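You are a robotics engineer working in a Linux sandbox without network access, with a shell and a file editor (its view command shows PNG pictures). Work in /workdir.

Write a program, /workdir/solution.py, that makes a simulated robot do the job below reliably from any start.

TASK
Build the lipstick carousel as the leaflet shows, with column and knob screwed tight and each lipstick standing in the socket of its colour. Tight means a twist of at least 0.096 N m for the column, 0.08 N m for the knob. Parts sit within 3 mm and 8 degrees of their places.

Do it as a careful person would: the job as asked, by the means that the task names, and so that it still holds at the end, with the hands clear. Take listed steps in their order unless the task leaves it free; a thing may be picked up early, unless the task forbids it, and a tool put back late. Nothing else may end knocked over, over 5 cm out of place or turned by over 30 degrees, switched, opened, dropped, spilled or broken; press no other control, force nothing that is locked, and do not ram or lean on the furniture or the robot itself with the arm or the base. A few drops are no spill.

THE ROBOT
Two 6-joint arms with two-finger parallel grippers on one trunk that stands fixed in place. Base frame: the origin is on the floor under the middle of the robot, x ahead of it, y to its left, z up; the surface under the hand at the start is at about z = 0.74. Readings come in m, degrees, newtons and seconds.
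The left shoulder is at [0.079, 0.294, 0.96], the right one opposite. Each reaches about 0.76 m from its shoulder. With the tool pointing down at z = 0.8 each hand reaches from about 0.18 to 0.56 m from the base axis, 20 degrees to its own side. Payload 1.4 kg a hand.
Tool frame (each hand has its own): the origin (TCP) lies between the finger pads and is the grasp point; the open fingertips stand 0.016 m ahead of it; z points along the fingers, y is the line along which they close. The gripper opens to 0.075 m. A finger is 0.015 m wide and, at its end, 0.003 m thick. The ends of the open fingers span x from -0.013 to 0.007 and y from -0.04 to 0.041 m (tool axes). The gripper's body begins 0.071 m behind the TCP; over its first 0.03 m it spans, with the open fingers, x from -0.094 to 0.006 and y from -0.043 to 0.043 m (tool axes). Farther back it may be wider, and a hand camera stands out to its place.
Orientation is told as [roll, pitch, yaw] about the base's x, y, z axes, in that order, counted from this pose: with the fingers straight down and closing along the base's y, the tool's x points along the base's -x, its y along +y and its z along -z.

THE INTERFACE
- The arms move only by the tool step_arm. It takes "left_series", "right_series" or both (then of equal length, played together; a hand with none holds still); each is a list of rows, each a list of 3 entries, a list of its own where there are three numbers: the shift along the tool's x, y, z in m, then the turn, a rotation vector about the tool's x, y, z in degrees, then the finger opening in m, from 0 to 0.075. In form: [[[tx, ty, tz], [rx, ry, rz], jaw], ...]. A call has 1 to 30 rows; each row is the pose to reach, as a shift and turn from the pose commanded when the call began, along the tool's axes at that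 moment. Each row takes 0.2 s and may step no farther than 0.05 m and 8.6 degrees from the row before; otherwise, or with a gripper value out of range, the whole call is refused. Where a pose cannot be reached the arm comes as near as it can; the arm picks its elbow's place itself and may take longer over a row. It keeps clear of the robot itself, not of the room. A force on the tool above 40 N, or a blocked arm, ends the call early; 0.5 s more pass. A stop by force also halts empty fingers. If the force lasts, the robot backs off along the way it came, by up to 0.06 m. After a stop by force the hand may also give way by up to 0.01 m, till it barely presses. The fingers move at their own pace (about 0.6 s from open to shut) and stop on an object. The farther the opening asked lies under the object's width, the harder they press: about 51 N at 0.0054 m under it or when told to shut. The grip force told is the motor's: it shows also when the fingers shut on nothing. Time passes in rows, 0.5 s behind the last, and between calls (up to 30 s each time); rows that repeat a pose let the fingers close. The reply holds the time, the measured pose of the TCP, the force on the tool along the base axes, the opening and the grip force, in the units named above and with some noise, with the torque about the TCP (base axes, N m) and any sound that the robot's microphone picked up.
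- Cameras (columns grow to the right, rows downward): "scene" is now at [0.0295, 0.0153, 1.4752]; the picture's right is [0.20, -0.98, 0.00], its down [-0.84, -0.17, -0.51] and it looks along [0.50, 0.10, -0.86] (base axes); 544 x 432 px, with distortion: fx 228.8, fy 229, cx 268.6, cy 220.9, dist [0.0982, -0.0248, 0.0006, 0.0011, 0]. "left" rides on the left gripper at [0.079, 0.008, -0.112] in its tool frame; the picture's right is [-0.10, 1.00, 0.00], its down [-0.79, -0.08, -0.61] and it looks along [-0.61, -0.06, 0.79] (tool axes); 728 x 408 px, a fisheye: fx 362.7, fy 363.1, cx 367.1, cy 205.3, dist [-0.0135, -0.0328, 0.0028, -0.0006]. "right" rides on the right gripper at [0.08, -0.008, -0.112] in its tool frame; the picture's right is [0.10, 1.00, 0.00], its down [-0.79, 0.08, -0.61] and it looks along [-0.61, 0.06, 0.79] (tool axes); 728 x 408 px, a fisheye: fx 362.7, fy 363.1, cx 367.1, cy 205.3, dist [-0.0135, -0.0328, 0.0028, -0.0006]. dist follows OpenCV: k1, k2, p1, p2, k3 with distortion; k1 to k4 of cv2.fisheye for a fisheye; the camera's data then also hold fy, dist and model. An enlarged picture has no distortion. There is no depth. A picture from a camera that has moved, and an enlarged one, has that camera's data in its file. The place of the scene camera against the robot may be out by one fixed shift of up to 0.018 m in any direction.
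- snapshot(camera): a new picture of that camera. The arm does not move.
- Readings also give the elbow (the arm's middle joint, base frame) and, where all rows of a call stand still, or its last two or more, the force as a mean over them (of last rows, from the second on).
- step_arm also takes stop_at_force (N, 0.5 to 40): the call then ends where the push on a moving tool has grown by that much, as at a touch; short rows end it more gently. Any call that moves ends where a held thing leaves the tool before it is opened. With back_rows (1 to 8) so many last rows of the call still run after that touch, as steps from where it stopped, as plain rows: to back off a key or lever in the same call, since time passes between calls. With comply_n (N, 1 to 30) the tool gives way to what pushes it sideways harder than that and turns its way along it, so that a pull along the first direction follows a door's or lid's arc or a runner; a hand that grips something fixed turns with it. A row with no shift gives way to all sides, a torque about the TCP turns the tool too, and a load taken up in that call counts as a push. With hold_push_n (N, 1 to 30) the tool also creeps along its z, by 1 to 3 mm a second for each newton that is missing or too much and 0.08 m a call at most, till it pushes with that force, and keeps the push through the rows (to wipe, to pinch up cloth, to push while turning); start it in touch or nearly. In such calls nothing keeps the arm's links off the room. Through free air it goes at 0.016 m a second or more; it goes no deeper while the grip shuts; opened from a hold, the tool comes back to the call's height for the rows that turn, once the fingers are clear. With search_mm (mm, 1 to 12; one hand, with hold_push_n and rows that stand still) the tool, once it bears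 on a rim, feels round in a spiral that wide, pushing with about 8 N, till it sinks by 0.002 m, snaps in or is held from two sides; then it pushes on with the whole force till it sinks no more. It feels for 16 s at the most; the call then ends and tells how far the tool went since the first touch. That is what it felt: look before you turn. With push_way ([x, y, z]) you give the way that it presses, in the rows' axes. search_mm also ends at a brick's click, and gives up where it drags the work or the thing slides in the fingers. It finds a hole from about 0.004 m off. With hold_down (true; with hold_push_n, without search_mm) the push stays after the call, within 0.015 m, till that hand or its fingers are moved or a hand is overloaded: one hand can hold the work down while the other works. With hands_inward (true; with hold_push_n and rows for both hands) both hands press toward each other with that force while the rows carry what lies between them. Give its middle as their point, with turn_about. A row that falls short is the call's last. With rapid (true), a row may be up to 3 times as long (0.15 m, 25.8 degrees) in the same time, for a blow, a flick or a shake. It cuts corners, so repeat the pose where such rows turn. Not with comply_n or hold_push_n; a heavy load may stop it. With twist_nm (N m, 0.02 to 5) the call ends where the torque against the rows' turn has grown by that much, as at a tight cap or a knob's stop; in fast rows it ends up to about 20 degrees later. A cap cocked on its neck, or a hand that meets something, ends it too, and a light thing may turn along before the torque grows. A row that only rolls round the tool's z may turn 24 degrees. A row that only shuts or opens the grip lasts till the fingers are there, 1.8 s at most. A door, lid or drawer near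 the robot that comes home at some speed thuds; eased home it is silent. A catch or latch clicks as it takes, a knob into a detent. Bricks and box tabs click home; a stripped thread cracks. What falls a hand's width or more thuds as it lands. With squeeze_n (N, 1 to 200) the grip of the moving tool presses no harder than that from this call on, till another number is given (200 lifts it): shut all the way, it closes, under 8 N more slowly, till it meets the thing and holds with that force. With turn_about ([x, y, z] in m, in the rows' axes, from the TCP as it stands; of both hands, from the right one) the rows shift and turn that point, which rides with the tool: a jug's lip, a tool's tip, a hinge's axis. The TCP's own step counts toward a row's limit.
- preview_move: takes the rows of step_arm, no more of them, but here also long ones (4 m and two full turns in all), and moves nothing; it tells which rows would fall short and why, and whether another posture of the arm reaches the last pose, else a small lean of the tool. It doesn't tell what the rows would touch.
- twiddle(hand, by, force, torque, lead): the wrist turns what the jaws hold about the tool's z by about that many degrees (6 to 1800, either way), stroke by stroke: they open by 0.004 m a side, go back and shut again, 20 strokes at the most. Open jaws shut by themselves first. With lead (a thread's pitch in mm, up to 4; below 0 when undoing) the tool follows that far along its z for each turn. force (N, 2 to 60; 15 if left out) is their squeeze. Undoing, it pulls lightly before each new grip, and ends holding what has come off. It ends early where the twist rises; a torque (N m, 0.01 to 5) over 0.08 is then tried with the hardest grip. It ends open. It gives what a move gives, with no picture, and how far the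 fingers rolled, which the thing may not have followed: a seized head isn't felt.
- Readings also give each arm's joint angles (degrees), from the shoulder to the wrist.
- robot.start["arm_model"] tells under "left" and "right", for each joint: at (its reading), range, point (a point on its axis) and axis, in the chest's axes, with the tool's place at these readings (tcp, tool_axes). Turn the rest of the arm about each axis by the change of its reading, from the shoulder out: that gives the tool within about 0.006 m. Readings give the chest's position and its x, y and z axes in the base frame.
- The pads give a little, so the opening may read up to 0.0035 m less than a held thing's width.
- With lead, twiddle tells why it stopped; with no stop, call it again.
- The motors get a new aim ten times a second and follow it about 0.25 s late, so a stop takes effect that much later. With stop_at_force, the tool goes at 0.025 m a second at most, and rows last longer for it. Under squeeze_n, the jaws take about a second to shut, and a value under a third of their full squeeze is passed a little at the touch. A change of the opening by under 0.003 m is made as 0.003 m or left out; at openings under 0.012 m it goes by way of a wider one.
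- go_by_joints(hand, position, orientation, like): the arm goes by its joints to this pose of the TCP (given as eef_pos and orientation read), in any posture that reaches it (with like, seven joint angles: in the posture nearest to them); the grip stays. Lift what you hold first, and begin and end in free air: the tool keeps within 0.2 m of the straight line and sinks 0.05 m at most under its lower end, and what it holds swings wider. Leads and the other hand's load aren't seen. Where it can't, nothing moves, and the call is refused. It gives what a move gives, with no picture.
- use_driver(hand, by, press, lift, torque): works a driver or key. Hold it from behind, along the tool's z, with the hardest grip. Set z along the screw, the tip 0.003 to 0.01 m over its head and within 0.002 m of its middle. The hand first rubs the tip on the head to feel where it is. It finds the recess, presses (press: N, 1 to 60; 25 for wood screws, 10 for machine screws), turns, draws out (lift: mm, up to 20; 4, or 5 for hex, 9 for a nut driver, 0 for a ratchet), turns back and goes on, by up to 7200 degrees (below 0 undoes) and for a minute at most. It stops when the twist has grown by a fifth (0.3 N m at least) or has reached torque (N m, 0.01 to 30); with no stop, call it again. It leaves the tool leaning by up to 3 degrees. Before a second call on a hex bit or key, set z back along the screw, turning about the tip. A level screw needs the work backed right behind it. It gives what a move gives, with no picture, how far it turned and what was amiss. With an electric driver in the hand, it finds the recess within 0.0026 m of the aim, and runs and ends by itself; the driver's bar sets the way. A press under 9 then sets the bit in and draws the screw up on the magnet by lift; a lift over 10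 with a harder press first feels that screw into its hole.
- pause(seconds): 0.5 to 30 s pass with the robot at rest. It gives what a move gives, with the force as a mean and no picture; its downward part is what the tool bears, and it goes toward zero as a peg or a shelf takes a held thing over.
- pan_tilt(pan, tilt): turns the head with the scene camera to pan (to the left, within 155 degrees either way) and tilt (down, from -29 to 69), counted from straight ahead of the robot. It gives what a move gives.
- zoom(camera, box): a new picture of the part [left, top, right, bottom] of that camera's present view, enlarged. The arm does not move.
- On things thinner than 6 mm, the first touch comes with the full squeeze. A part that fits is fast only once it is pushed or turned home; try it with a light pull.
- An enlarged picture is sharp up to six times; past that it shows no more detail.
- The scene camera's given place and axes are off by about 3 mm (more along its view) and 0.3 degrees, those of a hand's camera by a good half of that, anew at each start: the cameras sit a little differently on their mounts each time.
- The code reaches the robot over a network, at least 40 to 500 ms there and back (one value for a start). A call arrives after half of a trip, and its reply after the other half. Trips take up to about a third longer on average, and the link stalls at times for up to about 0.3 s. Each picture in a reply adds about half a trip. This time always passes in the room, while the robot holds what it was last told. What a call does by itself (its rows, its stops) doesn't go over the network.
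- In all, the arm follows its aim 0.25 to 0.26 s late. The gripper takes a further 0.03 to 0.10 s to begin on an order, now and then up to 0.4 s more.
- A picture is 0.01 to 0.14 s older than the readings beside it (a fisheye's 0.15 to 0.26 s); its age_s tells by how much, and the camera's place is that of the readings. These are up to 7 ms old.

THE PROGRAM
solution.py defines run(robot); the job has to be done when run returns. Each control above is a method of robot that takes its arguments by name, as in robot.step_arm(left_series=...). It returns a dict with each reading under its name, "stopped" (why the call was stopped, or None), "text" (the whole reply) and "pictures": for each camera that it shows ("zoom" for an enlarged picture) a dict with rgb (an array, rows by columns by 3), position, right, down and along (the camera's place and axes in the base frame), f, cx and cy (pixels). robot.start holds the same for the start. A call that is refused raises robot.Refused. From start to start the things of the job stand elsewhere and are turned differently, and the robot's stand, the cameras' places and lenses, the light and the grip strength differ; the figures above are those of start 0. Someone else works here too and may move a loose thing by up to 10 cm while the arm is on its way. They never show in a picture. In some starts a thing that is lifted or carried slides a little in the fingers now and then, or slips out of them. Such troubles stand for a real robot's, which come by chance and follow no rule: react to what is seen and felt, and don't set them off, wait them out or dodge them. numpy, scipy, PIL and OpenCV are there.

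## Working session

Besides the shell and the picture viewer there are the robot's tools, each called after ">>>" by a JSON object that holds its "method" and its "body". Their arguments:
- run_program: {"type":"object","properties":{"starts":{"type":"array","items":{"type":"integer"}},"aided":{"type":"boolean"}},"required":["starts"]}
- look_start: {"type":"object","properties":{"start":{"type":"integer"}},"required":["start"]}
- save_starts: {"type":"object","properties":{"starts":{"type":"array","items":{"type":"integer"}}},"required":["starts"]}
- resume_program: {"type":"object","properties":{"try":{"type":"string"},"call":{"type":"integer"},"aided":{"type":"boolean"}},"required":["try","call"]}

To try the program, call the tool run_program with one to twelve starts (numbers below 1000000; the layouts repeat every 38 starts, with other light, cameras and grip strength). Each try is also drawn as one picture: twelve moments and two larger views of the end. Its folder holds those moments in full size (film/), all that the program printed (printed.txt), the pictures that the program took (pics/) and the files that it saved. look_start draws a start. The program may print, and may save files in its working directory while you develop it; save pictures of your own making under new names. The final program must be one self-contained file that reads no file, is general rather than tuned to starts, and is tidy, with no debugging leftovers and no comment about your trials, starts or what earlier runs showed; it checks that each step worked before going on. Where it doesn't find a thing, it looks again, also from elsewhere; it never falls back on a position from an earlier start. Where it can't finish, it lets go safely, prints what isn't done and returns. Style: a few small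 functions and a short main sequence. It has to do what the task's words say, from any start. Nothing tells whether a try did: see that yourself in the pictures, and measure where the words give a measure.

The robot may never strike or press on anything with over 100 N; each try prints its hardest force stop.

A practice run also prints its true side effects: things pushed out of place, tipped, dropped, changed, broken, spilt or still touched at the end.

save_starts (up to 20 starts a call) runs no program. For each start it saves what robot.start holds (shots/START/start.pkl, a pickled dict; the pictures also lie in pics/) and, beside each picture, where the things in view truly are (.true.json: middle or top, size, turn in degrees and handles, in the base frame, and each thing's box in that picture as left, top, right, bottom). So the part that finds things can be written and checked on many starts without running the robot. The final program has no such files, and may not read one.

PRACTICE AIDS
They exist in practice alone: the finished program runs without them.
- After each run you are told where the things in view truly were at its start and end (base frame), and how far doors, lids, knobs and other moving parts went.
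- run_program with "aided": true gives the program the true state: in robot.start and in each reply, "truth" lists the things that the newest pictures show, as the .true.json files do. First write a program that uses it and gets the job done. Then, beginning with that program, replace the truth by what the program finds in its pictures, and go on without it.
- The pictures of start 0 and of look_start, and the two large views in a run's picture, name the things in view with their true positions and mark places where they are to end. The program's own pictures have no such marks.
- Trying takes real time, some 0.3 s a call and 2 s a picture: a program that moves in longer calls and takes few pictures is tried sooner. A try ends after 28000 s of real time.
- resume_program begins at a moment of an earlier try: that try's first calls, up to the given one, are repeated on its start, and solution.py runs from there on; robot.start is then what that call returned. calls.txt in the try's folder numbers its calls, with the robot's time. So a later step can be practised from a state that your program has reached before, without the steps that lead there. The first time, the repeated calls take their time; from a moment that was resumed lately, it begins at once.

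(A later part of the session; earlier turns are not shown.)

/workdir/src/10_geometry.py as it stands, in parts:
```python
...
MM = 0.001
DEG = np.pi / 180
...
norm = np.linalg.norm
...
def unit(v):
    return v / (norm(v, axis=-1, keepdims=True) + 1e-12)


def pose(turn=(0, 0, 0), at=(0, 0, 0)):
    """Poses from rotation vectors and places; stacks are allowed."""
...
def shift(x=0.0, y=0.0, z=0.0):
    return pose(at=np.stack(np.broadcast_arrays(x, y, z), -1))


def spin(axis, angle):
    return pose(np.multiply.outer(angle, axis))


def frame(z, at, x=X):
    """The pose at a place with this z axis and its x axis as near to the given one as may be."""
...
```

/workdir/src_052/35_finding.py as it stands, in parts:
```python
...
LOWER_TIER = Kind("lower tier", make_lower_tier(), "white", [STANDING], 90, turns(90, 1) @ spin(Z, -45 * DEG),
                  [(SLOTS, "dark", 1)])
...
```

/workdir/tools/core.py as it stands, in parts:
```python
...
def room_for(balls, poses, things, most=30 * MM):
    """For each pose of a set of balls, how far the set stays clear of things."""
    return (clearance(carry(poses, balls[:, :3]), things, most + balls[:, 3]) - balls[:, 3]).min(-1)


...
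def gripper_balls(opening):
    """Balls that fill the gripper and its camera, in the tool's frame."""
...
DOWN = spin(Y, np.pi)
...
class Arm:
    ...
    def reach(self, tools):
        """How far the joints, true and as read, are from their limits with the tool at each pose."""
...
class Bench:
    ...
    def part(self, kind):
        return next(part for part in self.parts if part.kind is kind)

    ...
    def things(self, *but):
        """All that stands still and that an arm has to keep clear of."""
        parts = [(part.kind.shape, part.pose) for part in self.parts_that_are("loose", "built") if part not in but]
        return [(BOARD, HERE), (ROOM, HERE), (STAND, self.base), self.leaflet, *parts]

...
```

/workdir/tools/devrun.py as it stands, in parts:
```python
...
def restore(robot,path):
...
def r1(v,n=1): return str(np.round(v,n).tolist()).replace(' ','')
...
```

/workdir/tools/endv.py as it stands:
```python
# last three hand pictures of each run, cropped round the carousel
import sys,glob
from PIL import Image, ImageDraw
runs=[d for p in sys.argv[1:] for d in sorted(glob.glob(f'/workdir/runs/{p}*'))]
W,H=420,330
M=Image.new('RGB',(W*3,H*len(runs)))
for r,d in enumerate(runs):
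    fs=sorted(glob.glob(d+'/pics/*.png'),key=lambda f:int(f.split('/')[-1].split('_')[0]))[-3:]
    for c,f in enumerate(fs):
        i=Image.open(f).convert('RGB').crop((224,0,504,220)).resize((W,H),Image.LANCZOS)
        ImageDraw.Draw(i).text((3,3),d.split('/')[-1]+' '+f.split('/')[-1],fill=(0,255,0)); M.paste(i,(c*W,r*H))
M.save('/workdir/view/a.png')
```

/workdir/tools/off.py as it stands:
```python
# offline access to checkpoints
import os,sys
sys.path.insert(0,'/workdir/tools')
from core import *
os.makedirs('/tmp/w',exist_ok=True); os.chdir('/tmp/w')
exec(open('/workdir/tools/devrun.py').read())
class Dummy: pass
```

View /workdir/view/a.png

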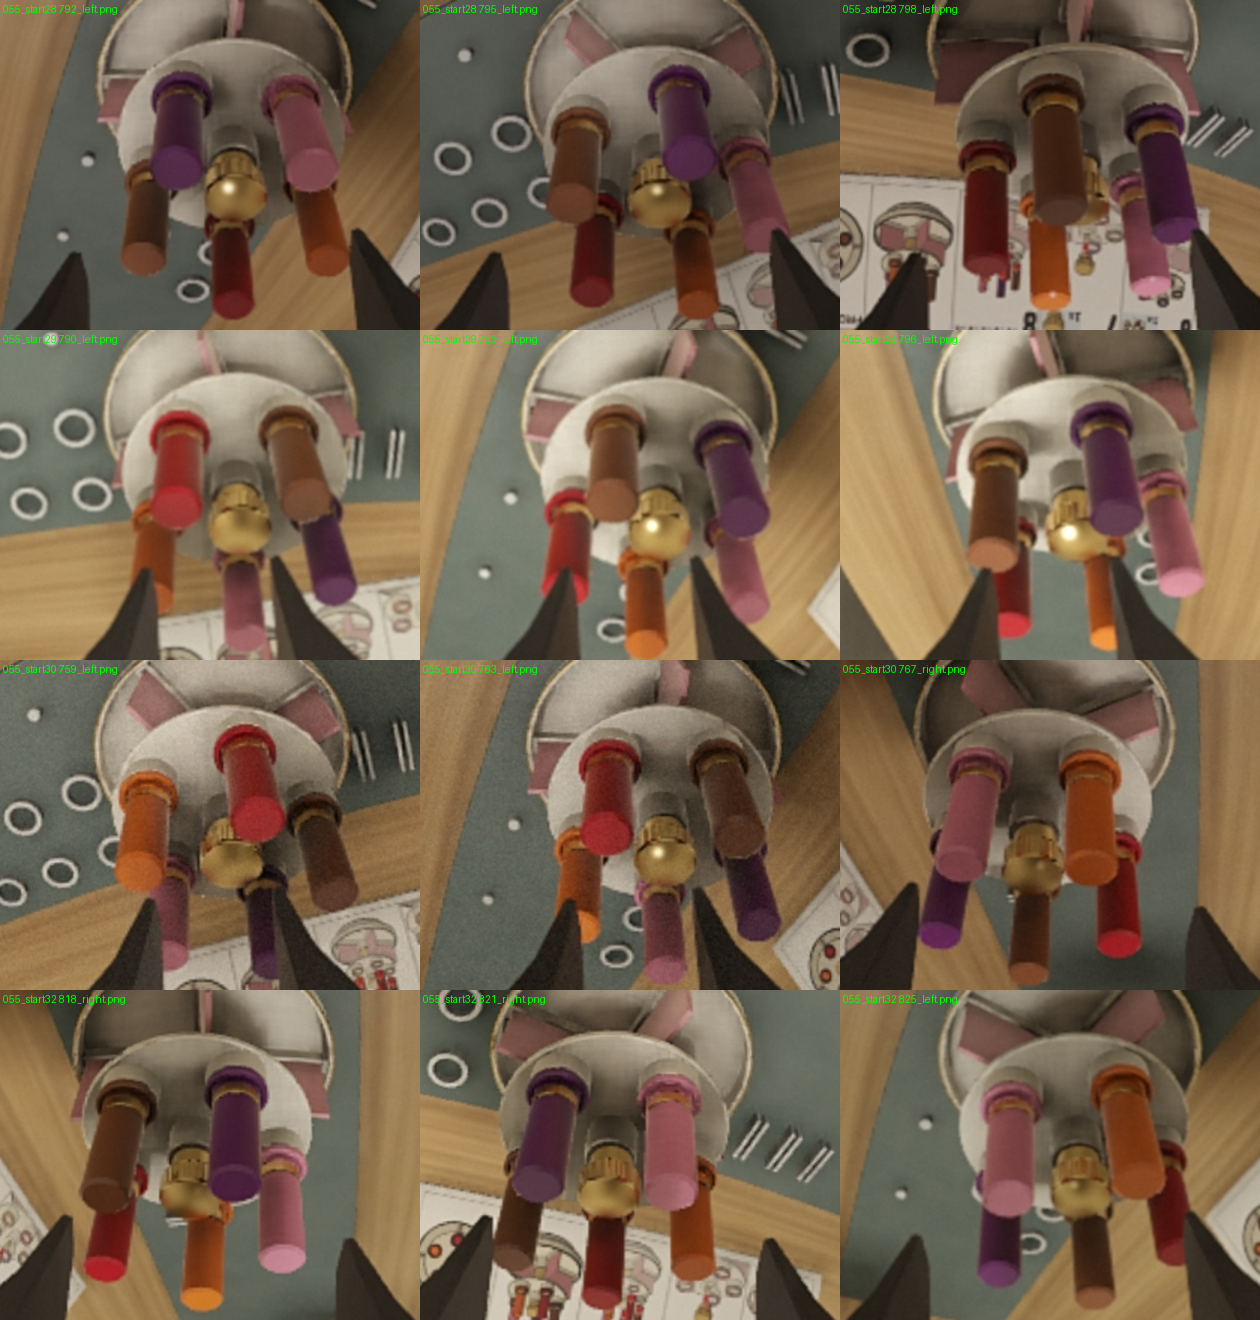

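>>> {"method": "run_program", "body": {"starts": [33,34,35,36,37], "aided": false}}

```text
start 33: the program ran to its end; ended at 1739 s after 735 calls; force stops 0; side effects: none; picture: runs/056_start33/film.png
truly, at the start (base frame, m): bearing ring middle [0.34, 0.22, 0.756], turned -163.0 degrees; lower tier middle [0.429, 0.388, 0.767], turned 60.0 degrees; divider middle [0.428, 0.268, 0.782], turned 0.0 degrees; divider middle [0.428, 0.238, 0.782], turned 0.0 degrees; divider middle [0.428, 0.208, 0.782], turned 0.0 degrees; divider middle [0.428, 0.178, 0.782], turned 0.0 degrees; upper tier middle [0.309, -0.228, 0.764], turned -55.0 degrees; lipstick middle [0.533, 0.005, 0.75], turned -89.0 degrees; lipstick middle [0.516, 0.113, 0.75], turned -91.0 degrees; lipstick middle [0.474, -0.26, 0.788], turned 155.0 degrees; lipstick middle [0.336, -0.022, 0.788], turned -118.0 degrees; lipstick middle [0.348, -0.084, 0.788], turned 169.0 degrees; column middle [0.482, 0.05, 0.764], turned -120.0 degrees; knob middle [0.289, -0.085, 0.766], turned 90.0 degrees; carousel foot middle [0.38, 0.09, 0.785], turned -90.0 degrees; carousel board middle [0.38, 0.09, 0.752], turned -90.0 degrees
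truly, at the end (base frame, m): lower tier middle [0.38, 0.09, 0.791], turned 19.0 degrees; divider middle [0.424, 0.102, 0.811], turned 19.0 degrees; divider middle [0.395, 0.046, 0.811], turned -71.0 degrees; divider middle [0.368, 0.134, 0.811], turned -71.0 degrees; divider middle [0.337, 0.072, 0.811], turned 19.0 degrees; upper tier middle [0.381, 0.089, 0.87], turned -95.0 degrees; lipstick middle [0.34, 0.093, 0.899], turned -96.0 degrees; lipstick middle [0.364, 0.05, 0.899], turned 20.0 degrees; lipstick middle [0.413, 0.061, 0.899], turned 93.0 degrees; lipstick middle [0.417, 0.11, 0.899], turned -100.0 degrees; lipstick middle [0.371, 0.13, 0.899], turned 139.0 degrees; column middle [0.381, 0.09, 0.851], turned -151.0 degrees; knob middle [0.381, 0.09, 0.897], turned -153.0 degrees; carousel foot middle [0.381, 0.09, 0.785], turned -91.0 degrees; carousel board middle [0.38, 0.09, 0.752], turned -90.0 degrees
truly, parts that move: bathroom door turns from 0 (shut) to 100 (open) degrees: 0 at the start, 0 to 0 on the way, 0 at the end
done

start 34: the program ran to its end; ended at 1505 s after 721 calls; force stops 0; side effects: none; picture: runs/056_start34/film.png
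truly, at the start (base frame, m): bearing ring middle [0.376, 0.099, 0.755], turned 99.0 degrees; lower tier middle [0.535, 0.288, 0.767], turned -100.0 degrees; divider middle [0.528, 0.168, 0.782], turned 0.0 degrees; divider middle [0.528, 0.138, 0.782], turned 0.0 degrees; divider middle [0.528, 0.108, 0.782], turned 0.0 degrees; divider middle [0.528, 0.078, 0.782], turned 0.0 degrees; upper tier middle [0.413, -0.355, 0.764], turned -15.0 degrees; lipstick middle [0.462, -0.128, 0.788], turned 161.0 degrees; lipstick middle [0.577, -0.027, 0.788], turned 83.0 degrees; lipstick middle [0.437, -0.258, 0.788], turned -69.0 degrees; lipstick middle [0.443, 0.157, 0.788], turned 21.0 degrees; lipstick middle [0.506, -0.202, 0.788], turned 139.0 degrees; column middle [0.361, -0.154, 0.755], turned 140.0 degrees; knob middle [0.577, -0.068, 0.766], turned 104.0 degrees; carousel foot middle [0.48, -0.01, 0.785], turned -90.0 degrees; carousel board middle [0.48, -0.01, 0.752], turned -90.0 degrees
truly, at the end (base frame, m): lower tier middle [0.48, -0.012, 0.791], turned -72.0 degrees; divider middle [0.494, -0.056, 0.811], turned -72.0 degrees; divider middle [0.466, 0.032, 0.811], turned -72.0 degrees; divider middle [0.524, -0.001, 0.811], turned 18.0 degrees; divider middle [0.435, -0.023, 0.811], turned 18.0 degrees; upper tier middle [0.48, -0.012, 0.87], turned 17.0 degrees; lipstick middle [0.493, -0.052, 0.899], turned 127.0 degrees; lipstick middle [0.523, -0.013, 0.899], turned 103.0 degrees; lipstick middle [0.494, 0.028, 0.899], turned -110.0 degrees; lipstick middle [0.447, 0.013, 0.899], turned -70.0 degrees; lipstick middle [0.446, -0.036, 0.899], turned 78.0 degrees; column middle [0.481, -0.012, 0.851], turned 120.0 degrees; knob middle [0.48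, -0.012, 0.897], turned 13.0 degrees; bathroom door middle [0.0, 0.669, 0.999], turned to 0.0 degrees (shut 0.0, open 100.0); carousel foot middle [0.481, -0.012, 0.785], turned -93.0 degrees
truly, parts that move: bathroom door turns from 0 (shut) to 100 (open) degrees: 0 at the start, 0 to 0 on the way, 0 at the end
done

start 35: the program ran to its end; ended at 1641 s after 738 calls; force stops 0; side effects: none; picture: runs/056_start35/film.png
truly, at the start (base frame, m): bearing ring middle [0.335, 0.153, 0.756], turned -10.0 degrees; lower tier middle [0.437, 0.393, 0.767], turned -63.0 degrees; divider middle [0.428, 0.218, 0.782], turned 0.0 degrees; divider middle [0.428, 0.188, 0.782], turned 0.0 degrees; divider middle [0.428, 0.158, 0.782], turned 0.0 degrees; divider middle [0.428, 0.128, 0.782], turned 0.0 degrees; upper tier middle [0.453, -0.317, 0.764], turned -112.0 degrees; lipstick middle [0.282, -0.045, 0.788], turned 5.0 degrees; lipstick middle [0.476, 0.038, 0.788], turned -88.0 degrees; lipstick middle [0.493, -0.209, 0.776], turned 126.0 degrees; lipstick middle [0.408, -0.05, 0.788], turned -67.0 degrees; lipstick middle [0.322, -0.113, 0.788], turned -94.0 degrees; column middle [0.355, 0.216, 0.764], turned 39.0 degrees; knob middle [0.318, -0.15, 0.766], turned -90.0 degrees; carousel foot middle [0.38, 0.04, 0.785], turned -90.0 degrees; carousel board middle [0.38, 0.04, 0.752], turned -90.0 degrees
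truly, at the end (base frame, m): lower tier middle [0.381, 0.04, 0.791], turned -160.0 degrees; divider middle [0.396, -0.003, 0.811], turned -71.0 degrees; divider middle [0.424, 0.055, 0.811], turned 20.0 degrees; divider middle [0.366, 0.083, 0.811], turned -70.0 degrees; divider middle [0.338, 0.024, 0.811], turned 19.0 degrees; upper tier middle [0.38, 0.04, 0.87], turned -122.0 degrees; lipstick middle [0.344, 0.063, 0.899], turned 43.0 degrees; lipstick middle [0.348, 0.013, 0.899], turned -84.0 degrees; lipstick middle [0.396, 0.002, 0.899], turned 65.0 degrees; lipstick middle [0.421, 0.044, 0.899], turned 144.0 degrees; lipstick middle [0.39, 0.081, 0.899], turned -119.0 degrees; column middle [0.381, 0.04, 0.851], turned 161.0 degrees; knob middle [0.381, 0.04, 0.897], turned -71.0 degrees; carousel foot middle [0.381, 0.04, 0.785], turned -91.0 degrees; carousel board middle [0.38, 0.04, 0.752], turned -90.0 degrees
done

start 36: the program ran to its end; ended at 1820 s after 777 calls; force stops 0; side effects: none; picture: runs/056_start36/film.png
truly, at the start (base frame, m): bearing ring middle [0.322, 0.233, 0.753], turned 75.0 degrees; lower tier middle [0.385, 0.484, 0.767], turned -132.0 degrees; divider middle [0.478, 0.318, 0.782], turned 0.0 degrees; divider middle [0.478, 0.288, 0.782], turned 0.0 degrees; divider middle [0.478, 0.258, 0.782], turned 0.0 degrees; divider middle [0.478, 0.228, 0.782], turned 0.0 degrees; upper tier middle [0.322, -0.169, 0.763], turned 146.0 degrees; lipstick middle [0.441, -0.05, 0.788], turned -58.0 degrees; lipstick middle [0.294, -0.036, 0.75], turned 92.0 degrees; lipstick middle [0.496, -0.072, 0.788], turned -90.0 degrees; lipstick middle [0.276, 0.05, 0.75], turned -93.0 degrees; lipstick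 middle [0.422, 0.257, 0.788], turned 49.0 degrees; column middle [0.545, 0.093, 0.756], turned -107.0 degrees; knob middle [0.527, 0.114, 0.766], turned 102.0 degrees; carousel foot middle [0.43, 0.14, 0.785], turned -90.0 degrees; carousel board middle [0.43, 0.14, 0.752], turned -90.0 degrees
truly, at the end (base frame, m): lower tier middle [0.43, 0.14, 0.791], turned 109.0 degrees; divider middle [0.473, 0.154, 0.811], turned 19.0 degrees; divider middle [0.445, 0.096, 0.811], turned -71.0 degrees; divider middle [0.415, 0.182, 0.811], turned -71.0 degrees; divider middle [0.386, 0.124, 0.811], turned 20.0 degrees; upper tier middle [0.43, 0.14, 0.87], turned -57.0 degrees; lipstick middle [0.394, 0.117, 0.899], turned -100.0 degrees; lipstick middle [0.441, 0.099, 0.899], turned -94.0 degrees; lipstick middle [0.471, 0.137, 0.899], turned -121.0 degrees; lipstick middle [0.445, 0.178, 0.899], turned -38.0 degrees; lipstick middle [0.397, 0.166, 0.899], turned -6.0 degrees; column middle [0.43, 0.14, 0.851], turned -150.0 degrees; knob middle [0.43, 0.14, 0.897], turned -119.0 degrees; carousel foot middle [0.43, 0.14, 0.785], turned -91.0 degrees; carousel board middle [0.43, 0.14, 0.752], turned -90.0 degrees
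truly, parts that move: bathroom door turns from 0 (shut) to 100 (open) degrees: 0 at the start, 0 to 0 on the way, 0 at the end
done

start 37: the program ran to its end; ended at 1887 s after 734 calls; force stops 0; side effects: none; picture: runs/056_start37/film.png
truly, at the start (base frame, m): bearing ring middle [0.333, 0.234, 0.756], turned 12.0 degrees; lower tier middle [0.335, 0.383, 0.767], turned -85.0 degrees; divider middle [0.428, 0.268, 0.782], turned 0.0 degrees; divider middle [0.428, 0.238, 0.782], turned 0.0 degrees; divider middle [0.428, 0.208, 0.782], turned 0.0 degrees; divider middle [0.428, 0.178, 0.782], turned 0.0 degrees; upper tier middle [0.291, -0.252, 0.764], turned -25.0 degrees; lipstick middle [0.347, -0.036, 0.788], turned -119.0 degrees; lipstick middle [0.348, -0.097, 0.788], turned 13.0 degrees; lipstick middle [0.503, -0.167, 0.776], turned 31.0 degrees; lipstick middle [0.307, -0.034, 0.788], turned 56.0 degrees; lipstick middle [0.517, -0.103, 0.75], turned -97.0 degrees; column middle [0.503, 0.086, 0.752], turned -12.0 degrees; knob middle [0.551, -0.029, 0.754], turned -75.0 degrees; carousel foot middle [0.38, 0.09, 0.785], turned -90.0 degrees; carousel board middle [0.38, 0.09, 0.752], turned -90.0 degrees
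truly, at the end (base frame, m): lower tier middle [0.381, 0.091, 0.791], turned -159.0 degrees; divider middle [0.397, 0.048, 0.811], turned -70.0 degrees; divider middle [0.425, 0.105, 0.811], turned 21.0 degrees; divider middle [0.364, 0.134, 0.811], turned -69.0 degrees; divider middle [0.338, 0.075, 0.811], turned 21.0 degrees; upper tier middle [0.38, 0.091, 0.87], turned -54.0 degrees; lipstick middle [0.346, 0.066, 0.899], turned 178.0 degrees; lipstick middle [0.393, 0.051, 0.899], turned -28.0 degrees; lipstick middle [0.423, 0.09, 0.899], turned 27.0 degrees; lipstick middle [0.394, 0.131, 0.899], turned -8.0 degrees; lipstick middle [0.347, 0.116, 0.899], turned -135.0 degrees; column middle [0.381, 0.091, 0.851], turned -103.0 degrees; knob middle [0.381, 0.091, 0.897], turned 59.0 degrees; carousel foot middle [0.381, 0.091, 0.785], turned -91.0 degrees; carousel board middle [0.38, 0.09, 0.752], turned -90.0 degrees
done
```

```bash
cd /workdir; python tools/sum.py 056 | cut -c1-200 | head -70; python tools/endv.py 056; python -c "
from PIL import Image
i=Image.open('/workdir/view/a.png'); i.resize((i.width*3//4,i.height*3//4),Image.LANCZOS).save('/workdir/view/a.png')"
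```

```text
== 056_start33 ## DONE 734 1732.5 | 20 takes 3 short done
 # 0 build_in bearing ring call 16
   SHORT 36 row 15 (row 15: the arm would meet the robot's body; short by 0.003 m and 2 degrees)
   aside orange lipstick
   aside column
 # 4 build_in column call 287
 !! call 291 gone: column None
 !! take call 291: things have moved
 # 5 screw column call 323
   SHORT 375 row 1 (row 1: the arm can't take that pose from this posture; short by 0 m and 3 degrees)
 # 6 build_in upper tier call 379
   dabs [2.2,1.1,1,0.9,1.5,1.3,0.6,0.7,1.1] [0,0,0]
   enter False [0,-0.5,-0,-1.7,-1.4,34.9] [1,-0,0]
 # 8 screw knob call 467
   SHORT 535 row 1 (row 1: the arm can't take that pose from this posture; short by 0 m and 3 degrees)
 # 10 build_in red lipstick call 546
 !! take call 603: things have moved
 !! take call 667: things have moved
== 056_start34 ## DONE 720 1498.3 | 16 takes 1 short done
 # 0 build_in bearing ring call 15
   aside orange lipstick
 # 5 screw column call 310
   carousel False [0,0,0] 0.27/181 [0.2,-0.5] 
 # 8 screw knob call 441
   SHORT 540 row 1 (row 1: the arm can't take that pose from this posture; short by 0 m and 3 degrees)
 # 10 build_in red lipstick call 551
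 !! take call 555: things have moved
== 056_start35 ## DONE 737 1634.3 | 16 takes 1 short done
 # 0 build_in bearing ring call 16
   aside orange lipstick
   aside purple lipstick
 # 2 build_in divider call 156
   dabs [4.5,0,4.8,5.5] [-0.7,-0.3,0]
 # 4 build_in column call 302
   dabs [3.1,5.2,3.3,5.2,6,3.2,4.6,3.5,3.3,8.1] [-1,2.8,3.1]
 # 7 build_in knob call 438
   dabs [1.6,2.5,2.5,2.4,2.4,2.6,2,2.9] [-2.4,1,1.6]
 # 10 build_in red lipstick call 576
   SHORT 698 row 10 (row 10: joint 4 at its end (1 is at the shoulder); short by 0.007 m and 1 degrees)
== 056_start36 ## DONE 776 1813.4 | 21 takes 0 short done
 # 0 build_in bearing ring call 15
   aside column
   aside knob
   pinch 45.8
 # 2 build_in divider call 160
 !! call 195 gone: brown lipstick None
 !! take call 195: things have moved
 found call 208 [('brown ','l','[-8,117,37]',0,1)]
 # 4 build_in column call 313
 !! take call 317: things have moved
 !! see_part call 320: the column is not where it should be
 found call 330 [('column','l','[-92,436,0]',90,1)]
   dabs [1.3,2.9,2.5,2.9,1.1,3.2,1.9,1.5,7] [0.1,-1.9,1.3]
== 056_start37 ## DONE 732 1875.3 | 17 takes 0 short done
 # 1 build_in lower tier call 122
 !! call 126 gone: lower tier None
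 !! take call 126: things have moved
 # 6 build_in upper tier call 377
   dabs [1.5,2.2,1.7,4.6,1.2,6.2] [0.8,0.7,0]
 # 7 build_in knob call 417
   dabs [0.3,1.1,1.4,1.1,0.9,0.9,0.5,-0.9,-0.6,1] [0,0,0]
   enter False [-0.2,0.8,0,1.1,0.7,1.2] [-0,-0,4]
 # 10 build_in red lipstick call 555
 !! take call 644: things have moved
```

View /workdir/view/a.png

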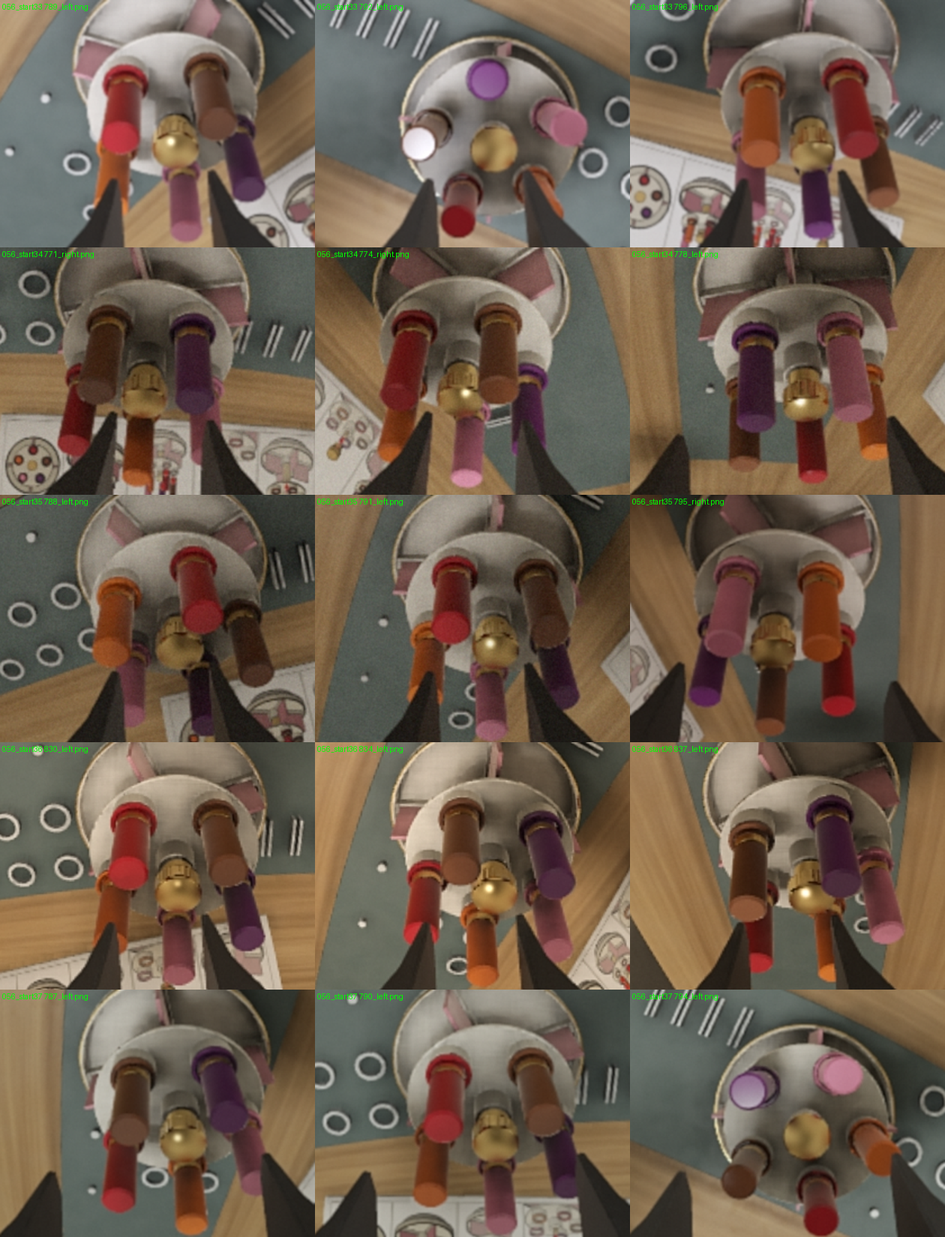

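```bash
cd /workdir; cat src/40_gripper.py src/20_shapes.py; head -70 src/35_finding.py
```

```text
# ---------------------------------------------------------------- the gripper's shape

OPEN = 75 * MM
# A finger in slices, in millimetres: the tool's z, its x from and to, and its thickness.
FINGER = np.array([(16, -6, 6, 2.7), (-12, -31, 6, 7.5), (-43, -58, 6, 20.5), (-60, -94, 6, 26), (-80, -94, 6, 29)])


def gripper_outlines(opening):
    """Sets of points in the tool's frame whose convex hulls cover the gripper."""
    outlines = [grid([-94, -40, 8], np.linspace(-45, 45, 7), [-64, -95]) * MM]
    for side in (-1, 1):
        rings = [grid([low, high], [0, thick], [z]) * MM for z, low, high, thick in FINGER]
        rings = [(ring + opening / 2 * Y) * [1, side, 1] for ring in rings]
        outlines += [np.vstack([a, (a + b) / 2, b]) for a, b in zip(rings, rings[1:])]
    return outlines


def gripper_balls(opening):
    """Balls that fill the gripper and its camera, in the tool's frame."""
    balls = []
    for z in (14.5, 9, 3, -4, -12, -21, -31, -42, -54, -66):
        low, high, thick = (np.interp(-z, -FINGER[:, 0], column) for column in FINGER.T[1:])
        for x in np.linspace(low + thick / 2, high - thick / 2, int(2 + (high - low - thick) / (4 + thick / 2))):
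            balls += [(x, side * (opening / MM + thick) / 2, z, thick / 2) for side in (-1, 1)]
    wide = max(43, opening / MM / 2 + 30) - 14
    balls += [(x, y, -81, 15) for x, y in grid(np.linspace(-81, -6, 5), np.linspace(-wide, wide, 5))]
    balls += [(x, side * (opening / MM / 2 + 14), z, 8) for x, z in ((-72, -57), (-86, -63)) for side in (-1, 1)]
    balls += [(-44, 0, z, 33) for z in (-110, -135, -165)]
    balls += [(x, 0, -126, 18) for x in (0, 22, 44, 66)] + [(87, 0, -123, 25)]
    return np.array(balls) * MM


def gripper_corners(opening):
    """The few of those balls that stand out farthest."""
    balls, ways = gripper_balls(opening), unit(grid([-1, -0.3, 0.3, 1], [-0.3, 0.3], [0.3, 1]))
    return balls[np.unique((balls[:, :3] @ ways.T + balls[:, 3:]).argmax(0))]


def hand_view(picture, tool, mount, opening, cast):
    """The view of a hand's camera, with the gripper masked out."""
    view = View(picture, tool @ mount, cast)
    view.mask([carry(tool, points) for points in gripper_outlines(opening)], int(2 + picture["f"] / 150), 1)
    view.fence = np.r_[tool[:3, 0], tool[:3, 0] @ tool[:3, 3] + 7 * MM]
    return view


def true_mount(pictures, mount):
    """The camera's place on the gripper, corrected by the outline of the wide open fingers."""
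    outline = Shape()
    for side in (-1, 1):
        for start, end, out in (((6, 40.4, 13), (6, 44.4, -9), Y), ((6, 46.7, -16), (6, 58.8, -45), Y),
                                ((-9, 37.2, 12), (-50, 39.65, -34), -Y), ((4, 37.7, 16), (-4, 37.6, 16), -Y)):
            outline.line(np.multiply(start, (1, side, 1)), np.multiply(end, (1, side, 1)), side * out, "dark")
    views = [View(picture, mount) for picture in pictures]
    fit = Fit(outline, np.eye(4), spread(0.17 * DEG, 2 * MM), views, reach=4 * MM)
    return inv(fit.pose) @ mount if fit.share > 0.5 else mount
# ---------------------------------------------------------------- shapes

class Shape:
    """A rigid thing: solids for clearance and hiding, and the edges by which pictures show it.

    The methods that build it take millimetres. Each edge names the colour on its inner side.
    """

    def __init__(self):
        self.tubes, self.boxes, self.balls = np.zeros((0, 6)), np.zeros((0, 6)), np.zeros((0, 4))
        self.rims, self.domes, self.flanks, self.bands, self.lines = [], [], [], [], []
        self.low, self.high = np.zeros(3), np.zeros(3)

    def reach_to(self, low, high):
        self.low, self.high = np.minimum(self.low, low), np.maximum(self.high, high)
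        return self

    def tube(self, outer, low, high, inner=None, at=(0, 0)):
        inner = -outer if inner is None else inner
        row = [*at, (outer + inner) / 2, (outer - inner) / 2, (high + low) / 2, (high - low) / 2]
        self.tubes = np.vstack([self.tubes, np.array(row) * MM])
        return self.reach_to(np.r_[np.subtract(at, outer), low] * MM, np.r_[np.add(at, outer), high] * MM)

    def box(self, low, high):
        low, high = np.minimum(low, high) * MM, np.maximum(low, high) * MM
        self.boxes = np.vstack([self.boxes, np.r_[high + low, high - low] / 2])
        return self.reach_to(low, high)

    def of_balls(self, balls):
        """Rows of x, y, z and radius, in metres."""
        self.balls = balls
        self.low, self.high = (balls[:, :3] - balls[:, 3:]).min(0), (balls[:, :3] + balls[:, 3:]).max(0)
        return self

    def rim(self, radius, height, colour, at=(0, 0), outline=False):
        """A level circle. With a radius below 0 it rims a hole; outline keeps only the far side
        (1) or the near side (-1)."""
        self.rims.append((np.r_[at, height] * MM, radius * MM, colour, outline))
        return self

    def dome(self, radius, low, high, colour):
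        """The outline of the upper half of an ellipsoid."""
        self.domes.append((low * MM * Z, np.array([radius, radius, high - low]) * MM, colour))
        return self

    def flank(self, start, end, radius, colour, side=None):
        """The two sides of a round bar as the eye sees them, or only the one toward side."""
        self.flanks.append((np.array(start) * MM, np.array(end) * MM, radius * MM, colour, side))
        return self

    def line(self, start, end, out, colour):
        self.lines.append((np.array(start) * MM, np.array(end) * MM, np.array(out, float), colour))
        return self

    def band(self, radius, low, high, colour):
        """The two edges of a band round a bar of this colour."""
        self.bands += [(radius * MM, low * MM, Z, colour), (radius * MM, high * MM, -Z, colour)]
        return self

    def bar(self, radius, low, high, colour, bevel=0.8):
        """An upright round bar with its whole outline."""
        self.tube(radius, low, high).flank((0, 0, low + 2), (0, 0, high - 2), radius, colour)
        return self.rim(radius, low + bevel, colour, outline=-1).rim(radius, high - bevel, colour, outline=1)

    def distance(self, points):
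        """How far points in the shape's own frame lie outside it."""
        p = points.astype(np.float32)[..., None, :]
        best = np.full(points.shape[:-1], 9.0, np.float32)
        if len(self.tubes):
            x, y, middle, wall, level, height = self.tubes.T.astype(np.float32)
            a = np.abs(np.hypot(p[..., 0] - x, p[..., 1] - y) - middle) - wall
            b = np.abs(p[..., 2] - level) - height
            best = np.where((a > 0) & (b > 0), np.hypot(a, b), np.maximum(a, b)).min(-1)
        if len(self.boxes):
            boxes = self.boxes.astype(np.float32)
            a, b, c = (np.abs(p[..., i] - boxes[:, i]) - boxes[:, i + 3] for i in range(3))
            out = np.sqrt(np.maximum(a, 0) ** 2 + np.maximum(b, 0) ** 2 + np.maximum(c, 0) ** 2)
            best = np.minimum(best, (out + np.minimum(np.maximum(np.maximum(a, b), c), 0)).min(-1))
        if len(self.balls):
            best = np.minimum(best, (cdist(points, self.balls[:, :3]) - self.balls[:, 3]).min(-1))
        return best

    def skin(self):
        """Points on the outside, as balls of no size."""
        points = []
        for x, y, middle, wall, level, height in self.tubes:
            round_it = (middle + wall) * circle(int(8 + (middle + wall) / (2.5 * MM))) + [x, y, level]
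            points += [round_it + z * Z for z in np.linspace(-height, height, 2 + int(height / (8 * MM)))]
        for box in self.boxes:
            points.append(box[:3] + grid(*(np.linspace(-a, a, 2 + int(a / (8 * MM))) for a in box[3:])))
        return np.pad(np.vstack(points), ((0, 0), (0, 1)))

    def edges(self, eye, pitch):
        """Points on the edges, about pitch apart, with directions along and out, and colours."""
        found = []

        def stretch(start, end, out, colour):
            count = int(np.clip(norm(end - start) / pitch, 3, 110))
            points = start + np.outer((np.arange(count) + 0.5) / count, end - start)
            found.append((points, np.tile(unit(end - start), (count, 1)), np.tile(out, (count, 1)), colour))

        for middle, radius, colour, outline in self.rims:
            out = circle(int(np.clip(2 * np.pi * abs(radius) / pitch, 12, 140)))
            if outline:
                facing = ((eye - middle - radius * out) * out).sum(1) > 0
                out = out[facing == (outline * (eye[2] - middle[2]) < 0)]
            found.append((middle + abs(radius) * out, np.cross(Z, out), np.sign(radius) * out, colour))
        for middle, scale, colour in self.domes:
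            toward = (eye - middle) / scale
            cos = 1 / max(norm(toward), 1)
            ring = np.sqrt(1 - cos ** 2) * circle(int(7 * scale[0] / pitch) + 9)
            ball = carry(frame(toward, cos * unit(toward)), ring)
            ball = ball[ball[:, 2] > 0]
            out = unit(ball / scale)
            found.append((middle + scale * ball, unit(np.cross(out, eye - middle - scale * ball)), out, colour))
        for start, end, radius, colour, side in self.flanks:
            along = unit(end - start)
            toward = eye - start - ((eye - start) @ along) * along
            cos = radius / max(norm(toward), radius)
            if cos < 1:
                for sign in (-1, 1):
                    out = cos * unit(toward) + sign * np.sqrt(1 - cos ** 2) * np.cross(along, unit(toward))
                    if side is None or min(out @ np.transpose(side)) > 0:
                        stretch(start + radius * out, end + radius * out, out, colour)
        for radius, level, out, colour in self.bands:
            front = circle(40)[circle(40) @ unit(eye * [1, 1, 0]) > 0.5]
            found.append((radius * front + level * Z, np.cross(Z, front), np.tile(out, (len(front), 1)), colour))
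        for line in self.lines:
            stretch(*line)
        colours = np.concatenate([np.full(len(edge[0]), edge[3], object) for edge in found])
        return *(np.vstack([edge[i] for edge in found]) for i in range(3)), colours


def bounds(shape, T):
    middle, half = carry(T, (shape.high + shape.low) / 2), np.abs(T[:3, :3]) @ (shape.high - shape.low) / 2
    return middle - half, middle + half


def nearby(points, things, reach):
    """Those of the things that come within reach of the box round the points."""
    low, high = points.min(0) - reach, points.max(0) + reach
    return [thing for thing in things for a, b in [bounds(*thing)] if (a < high).all() and (b > low).all()]


def clearance(points, things, most=30 * MM):
    """The distance from points to the nearest of things, a list of (shape, pose), up to most."""
    flat = points.reshape(-1, 3).astype(np.float32)
    best = np.broadcast_to(most, points.shape[:-1]).astype(np.float32).reshape(-1)
    columns = np.ascontiguousarray(flat.T)
    for shape, T in things:
        low, high = np.float32(bounds(shape, T))[..., None]
        near = np.flatnonzero(((columns + best > low) & (columns - best < high)).all(0))
        if len(near):
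            best[near] = np.minimum(best[near], shape.distance((flat[near] - T[:3, 3]) @ T[:3, :3]))
    return best.reshape(points.shape[:-1])


def room_for(balls, poses, things, most=30 * MM):
    """For each pose of a set of balls, how far the set stays clear of things."""
    return (clearance(carry(poses, balls[:, :3]), things, most + balls[:, 3]) - balls[:, 3]).min(-1)


RAY = np.r_[1.5, 2.3, 3.2, 4.5, 6, 8, np.arange(10, 40, 2.5), np.geomspace(40, 400, 45)] * MM


def in_sight(eye, points, things):
    """Which of the points the eye can see past things."""
    if not len(points):
        return np.zeros(0, bool)
    steps = np.minimum(RAY, norm(eye - points, axis=1)[:, None])
    rays = points[:, None] + steps[..., None] * unit(eye - points)[:, None]
    width = np.maximum(steps - 40 * MM, 0) / 100
    return (clearance(rays, nearby(rays[:, [0, -1]].reshape(-1, 3), things, 0), width + 1 * MM) >= width).all(1)
# ---------------------------------------------------------------- finding the parts

FLIP = spin(X, np.pi)
STANDING = HERE[None]
BOTH_WAYS = np.array([HERE, FLIP])
ROUND = 10


def lying(radius, count=24):
    return shift(z=radius * MM) @ spin(Z, np.arange(count) * 2 * np.pi / count) @ spin(Y, np.pi / 2)


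class Kind:
    """A kind of part: its shape and colour, and its postures, the ways it may lie on a flat top.

    A turn by period degrees leaves it the same. twins are turns about its middle that leave its
    outline much the same, and marks are the coloured patches that tell them apart. leans are the
    ways it may tip within the play of a slot, and ends the ways up that it may be used.
    """

    def __init__(self, name, shape, colour, postures, period=ROUND, twins=STANDING, marks=(), leans=STANDING,
                 ends=STANDING):
        self.name, self.shape, self.colour, self.skin, self.period = name, shape, colour, shape.skin(), period
        self.middle, self.size = shift(z=shape.high[2] / 2), norm(shape.high - shape.low) / 2
        self.postures = [pose(at=carry(lies, self.middle[:3, 3]) * [-1, -1, 0]) @ lies for lies in postures]
        self.twins, self.ends = (self.middle @ some @ inv(self.middle) for some in (twins, ends))
        self.marks, self.leans = marks, leans
        points = RANDOM.uniform(shape.low - 12 * MM, shape.high + 12 * MM, (20000, 3))
        depth = shape.distance(points)
        self.inside = points[depth < 0][:80]
        self.outside = points[(depth > 7 * MM) & (norm(points[:, :2], axis=1) > shape.high[0])][:60]

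    def alike(self, T):
        """The poses that cannot be told from this one."""
        if self.period == ROUND:
            T = frame(T[:3, 2], T[:3, 3], Z)
        return np.concatenate(T @ self.ends[:, None] @ turns(360, self.period))

    def doubt(self, T, move, flat=False):
        """The covariance of a pose whose outside may be off by so much."""
        scale = np.array([0.03, 0.03, 1]) if flat else 1
        to_origin = repivot(T[:3, 3] - (T @ self.middle)[:3, 3])
        return to_origin @ spread(scale * move / self.size, move * np.where(flat, [1, 1, 0.08], 1)) @ to_origin.T


class Part:
    """A part that is "lost", "missing" after a search, "loose", "held" or "built" in.

    It is flat if it lies on a level top, and new if it has only just been found there.
    """

    def __init__(self, kind, state="lost", pose=None):
        self.kind, self.state, self.pose = kind, state, pose
        self.flat, self.new, self.alarms, self.misses = False, False, 0, 0

    @property
    def middle(self):
        return (self.pose @ self.kind.middle)[:3, 3]


class Hull:
    """For each cell of a space over the table, how well the views agree that it has a colour."""

    STEP = 4 * MM

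    def __init__(self, views, low, high, things):
        axes = [np.arange(a, b, self.STEP, np.float32) for a, b in zip(low, high)]
        self.low, self.size, self.cells = np.array(low), [len(axis) for axis in axes], grid(*axes)
        self.views, self.count, self.free = [], np.full(len(self.cells), 0.5, np.float32), True
        for view in views:
```

```bash
cd /workdir; export PYTHONPATH=$PYTHONPATH:/workdir/tools OMP_NUM_THREADS=1; ls runs/055_start31/*.pkl | head -30 | xargs -n1 basename | tr '\n' ' '; sed -n 70,244p src/35_finding.py | grep -n "Kind(" -A2; cat > tools/t_31.py <<'E'
from off import *
b=restore(Dummy(),'/workdir/runs/055_start31/cp_109.pkl'); p=b.part(LOWER_TIER); a=b.arms[0]
print([(q.kind.name[:6],q.state[0],r1(q.middle/MM,0)) for q in b.parts if q.pose is not None])
print('shoulder',r1(a.shoulder[:3,3]/MM),'tier',r1(p.pose[:3,3]/MM),'dist',norm((p.pose-a.shoulder)[:2,3]), 'leaflet',r1(b.leaflet[1][:3,3]/MM))
u=unit((p.pose-a.shoulder)[:3,3]*[1,1,0]); print('u',u, 'ribs', np.degrees(np.arctan2(u@p.pose[:3,1],u@p.pose[:3,0])))
F=frame(Z,p.pose[:3,3],u)
for r in (0,-30,-50,-60,-68):
  for z in (10,14,22):
    out=[]
    for t in (30,35,40,45,50,55,60):
        tool=F@shift(r*MM,0,z*MM)@DOWN@spin(Y,-t*DEG)@shift(z=-14*MM)
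        if tool[:3,2]@u<0: tool=F@shift(r*MM,0,z*MM)@DOWN@spin(Y,t*DEG)@shift(z=-14*MM)
        balls=gripper_balls(0)
        out.append(f"{t}:{a.reach(tool[None])[0]/DEG:.0f}/{room_for(balls,tool,b.things())/MM:.1f}")
    print(r,z,' '.join(out))
E
python tools/t_31.py
```

```text
cp_109.pkl cp_119.pkl cp_129.pkl cp_139.pkl cp_149.pkl cp_159.pkl cp_169.pkl cp_179.pkl cp_18.pkl cp_190.pkl cp_69.pkl cp_98.pkl cp_end.pkl cp_s109.pkl cp_s119.pkl cp_s129.pkl cp_s139.pkl cp_s149.pkl cp_s159.pkl cp_s169.pkl cp_s179.pkl cp_s190.pkl cp_s50.pkl cp_v109.pkl cp_v119.pkl cp_v129.pkl cp_v139.pkl cp_v149.pkl cp_v159.pkl cp_v169.pkl 163:FOOT = Kind("foot", make_foot(), "white", [STANDING])
164:RING = Kind("bearing ring", make_ring(), "white", [STANDING])
165:LOWER_TIER = Kind("lower tier", make_lower_tier(), "white", [STANDING], 90, turns(90, 1) @ spin(Z, -45 * DEG),
166-                  [(SLOTS, "dark", 1)])
167:UPPER_TIER = Kind("upper tier", make_upper_tier(), "white", [STANDING], 72, turns(72, 1) @ spin(Z, -36 * DEG),
168-                  [(np.vstack(COLLARS), "vivid", 1)])
169:DIVIDER = Kind("divider", make_divider(), "rose", [turns(180, 15), lying(1.5, 12) @ spin(Z, np.pi / 2)], 180,
170-               leans=shift(z=5 * MM) @ spin(X, np.array([0, -5.7, 5.7]) * DEG) @ shift(z=-5 * MM), ends=BOTH_WAYS)
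171:COLUMN = Kind("column", make_column(), "gold", [STANDING, lying(12.5)])
172:KNOB = Kind("knob", make_knob(), "gold", [STANDING, shift(z=28 * MM) @ FLIP[None], lying(14, 12)])
173:LIPSTICKS = [Kind(colour + " lipstick", make_lipstick(colour), colour, [STANDING, lying(10)[:12]], ROUND, BOTH_WAYS,
174-                  [(10 * MM * circle(16) + 23 * MM * Z, colour, -1)])
175-             for colour in ("red", "orange", "pink", "purple", "brown")]
[('divide', 'l', '[47.0,88.0,30.0]'), ('divide', 'l', '[47.0,118.0,30.0]'), ('divide', 'l', '[48.0,178.0,30.0]'), ('divide', 'l', '[47.0,85.0,30.0]'), ('red li', 'l', '[96.0,-86.0,37.0]'), ('orange', 'l', '[60.0,-330.0,36.0]'), ('pink l', 'l', '[65.0,-262.0,37.0]'), ('purple', 'l', '[-15.0,150.0,36.0]'), ('brown ', 'l', '[16.0,-190.0,37.0]'), ('lower ', 'l', '[20.0,336.0,15.0]'), ('upper ', 'l', '[-43.0,-301.0,12.0]'), ('column', 'l', '[-43.0,-139.0,13.0]'), ('knob', 'l', '[-86.0,-159.0,13.0]'), ('bearin', 'b', '[0.0,0.0,20.0]'), ('foot', 'b', '[0.0,0.0,33.0]')]
shoulder [-649.8,57.9,206.1] tier [20.0,335.8,0.4] dist 0.7252039188789103 leaflet [200.5,-88.9,-6.4]
u [ 0.92  0.38 -0.  ] ribs 13.974616084919585
0 10 30:-10/-5.8 35:-10/-6.4 40:-10/-6.6 45:-10/-5.9 50:-10/-5.3 55:-10/-5.0 60:-6/-9.5
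0 14 30:-10/-5.8 35:-10/-6.4 40:-10/-6.2 45:-10/-5.7 50:-10/-5.3 55:-10/-5.0 60:-6/-5.5
0 22 30:-10/-2.7 35:-10/-2.8 40:-10/-3.6 45:-10/-4.5 50:-10/-5.3 55:-10/-5.0 60:-6/-4.7
-30 10 30:-10/-1.7 35:-10/-1.7 40:-10/-1.6 45:-10/-1.5 50:-6/-1.4 55:17/-1.4 60:30/-9.5
-30 14 30:-10/-0.6 35:-10/-0.6 40:-10/-0.6 45:-10/-0.6 50:-6/-0.6 55:17/-0.6 60:30/-5.5
-30 22 30:-10/3.6 35:-10/3.3 40:-10/3.0 45:-10/2.8 50:-6/2.5 55:17/2.3 60:30/2.1
-50 10 30:-10/0.9 35:-10/0.6 40:-10/0.3 45:-6/0.0 50:21/-0.2 55:34/-0.4 60:42/-9.5
-50 14 30:-10/3.5 35:-10/3.7 40:-10/4.0 45:-6/4.0 50:21/3.8 55:34/3.6 60:43/-5.5
-50 22 30:-10/6.8 35:-10/6.6 40:-10/6.4 45:-6/6.2 50:21/6.0 55:34/5.8 60:43/2.5
-60 10 30:-10/0.9 35:-10/0.6 40:-8/-0.5 45:12/-1.9 50:30/-3.3 55:40/-3.6 60:47/-9.5
-60 14 30:-10/4.1 35:-10/3.3 40:-10/2.6 45:12/2.0 50:30/0.7 55:40/-0.7 60:48/-5.5
-60 22 30:-10/8.0 35:-10/7.6 40:-10/7.3 45:11/6.5 50:29/5.5 55:40/4.5 60:48/2.5
-68 10 30:-10/-2.9 35:-10/-2.2 40:-6/-1.7 45:21/-1.6 50:35/-2.4 55:44/-3.2 60:49/-9.5
-68 14 30:-10/-1.2 35:-10/-1.3 40:-6/-1.5 45:21/-1.6 50:35/-1.6 55:45/-1.6 60:49/-5.5
-68 22 30:-10/1.7 35:-10/1.9 40:-6/1.8 45:21/1.2 50:35/0.7 55:45/0.1 60:50/-0.4
```

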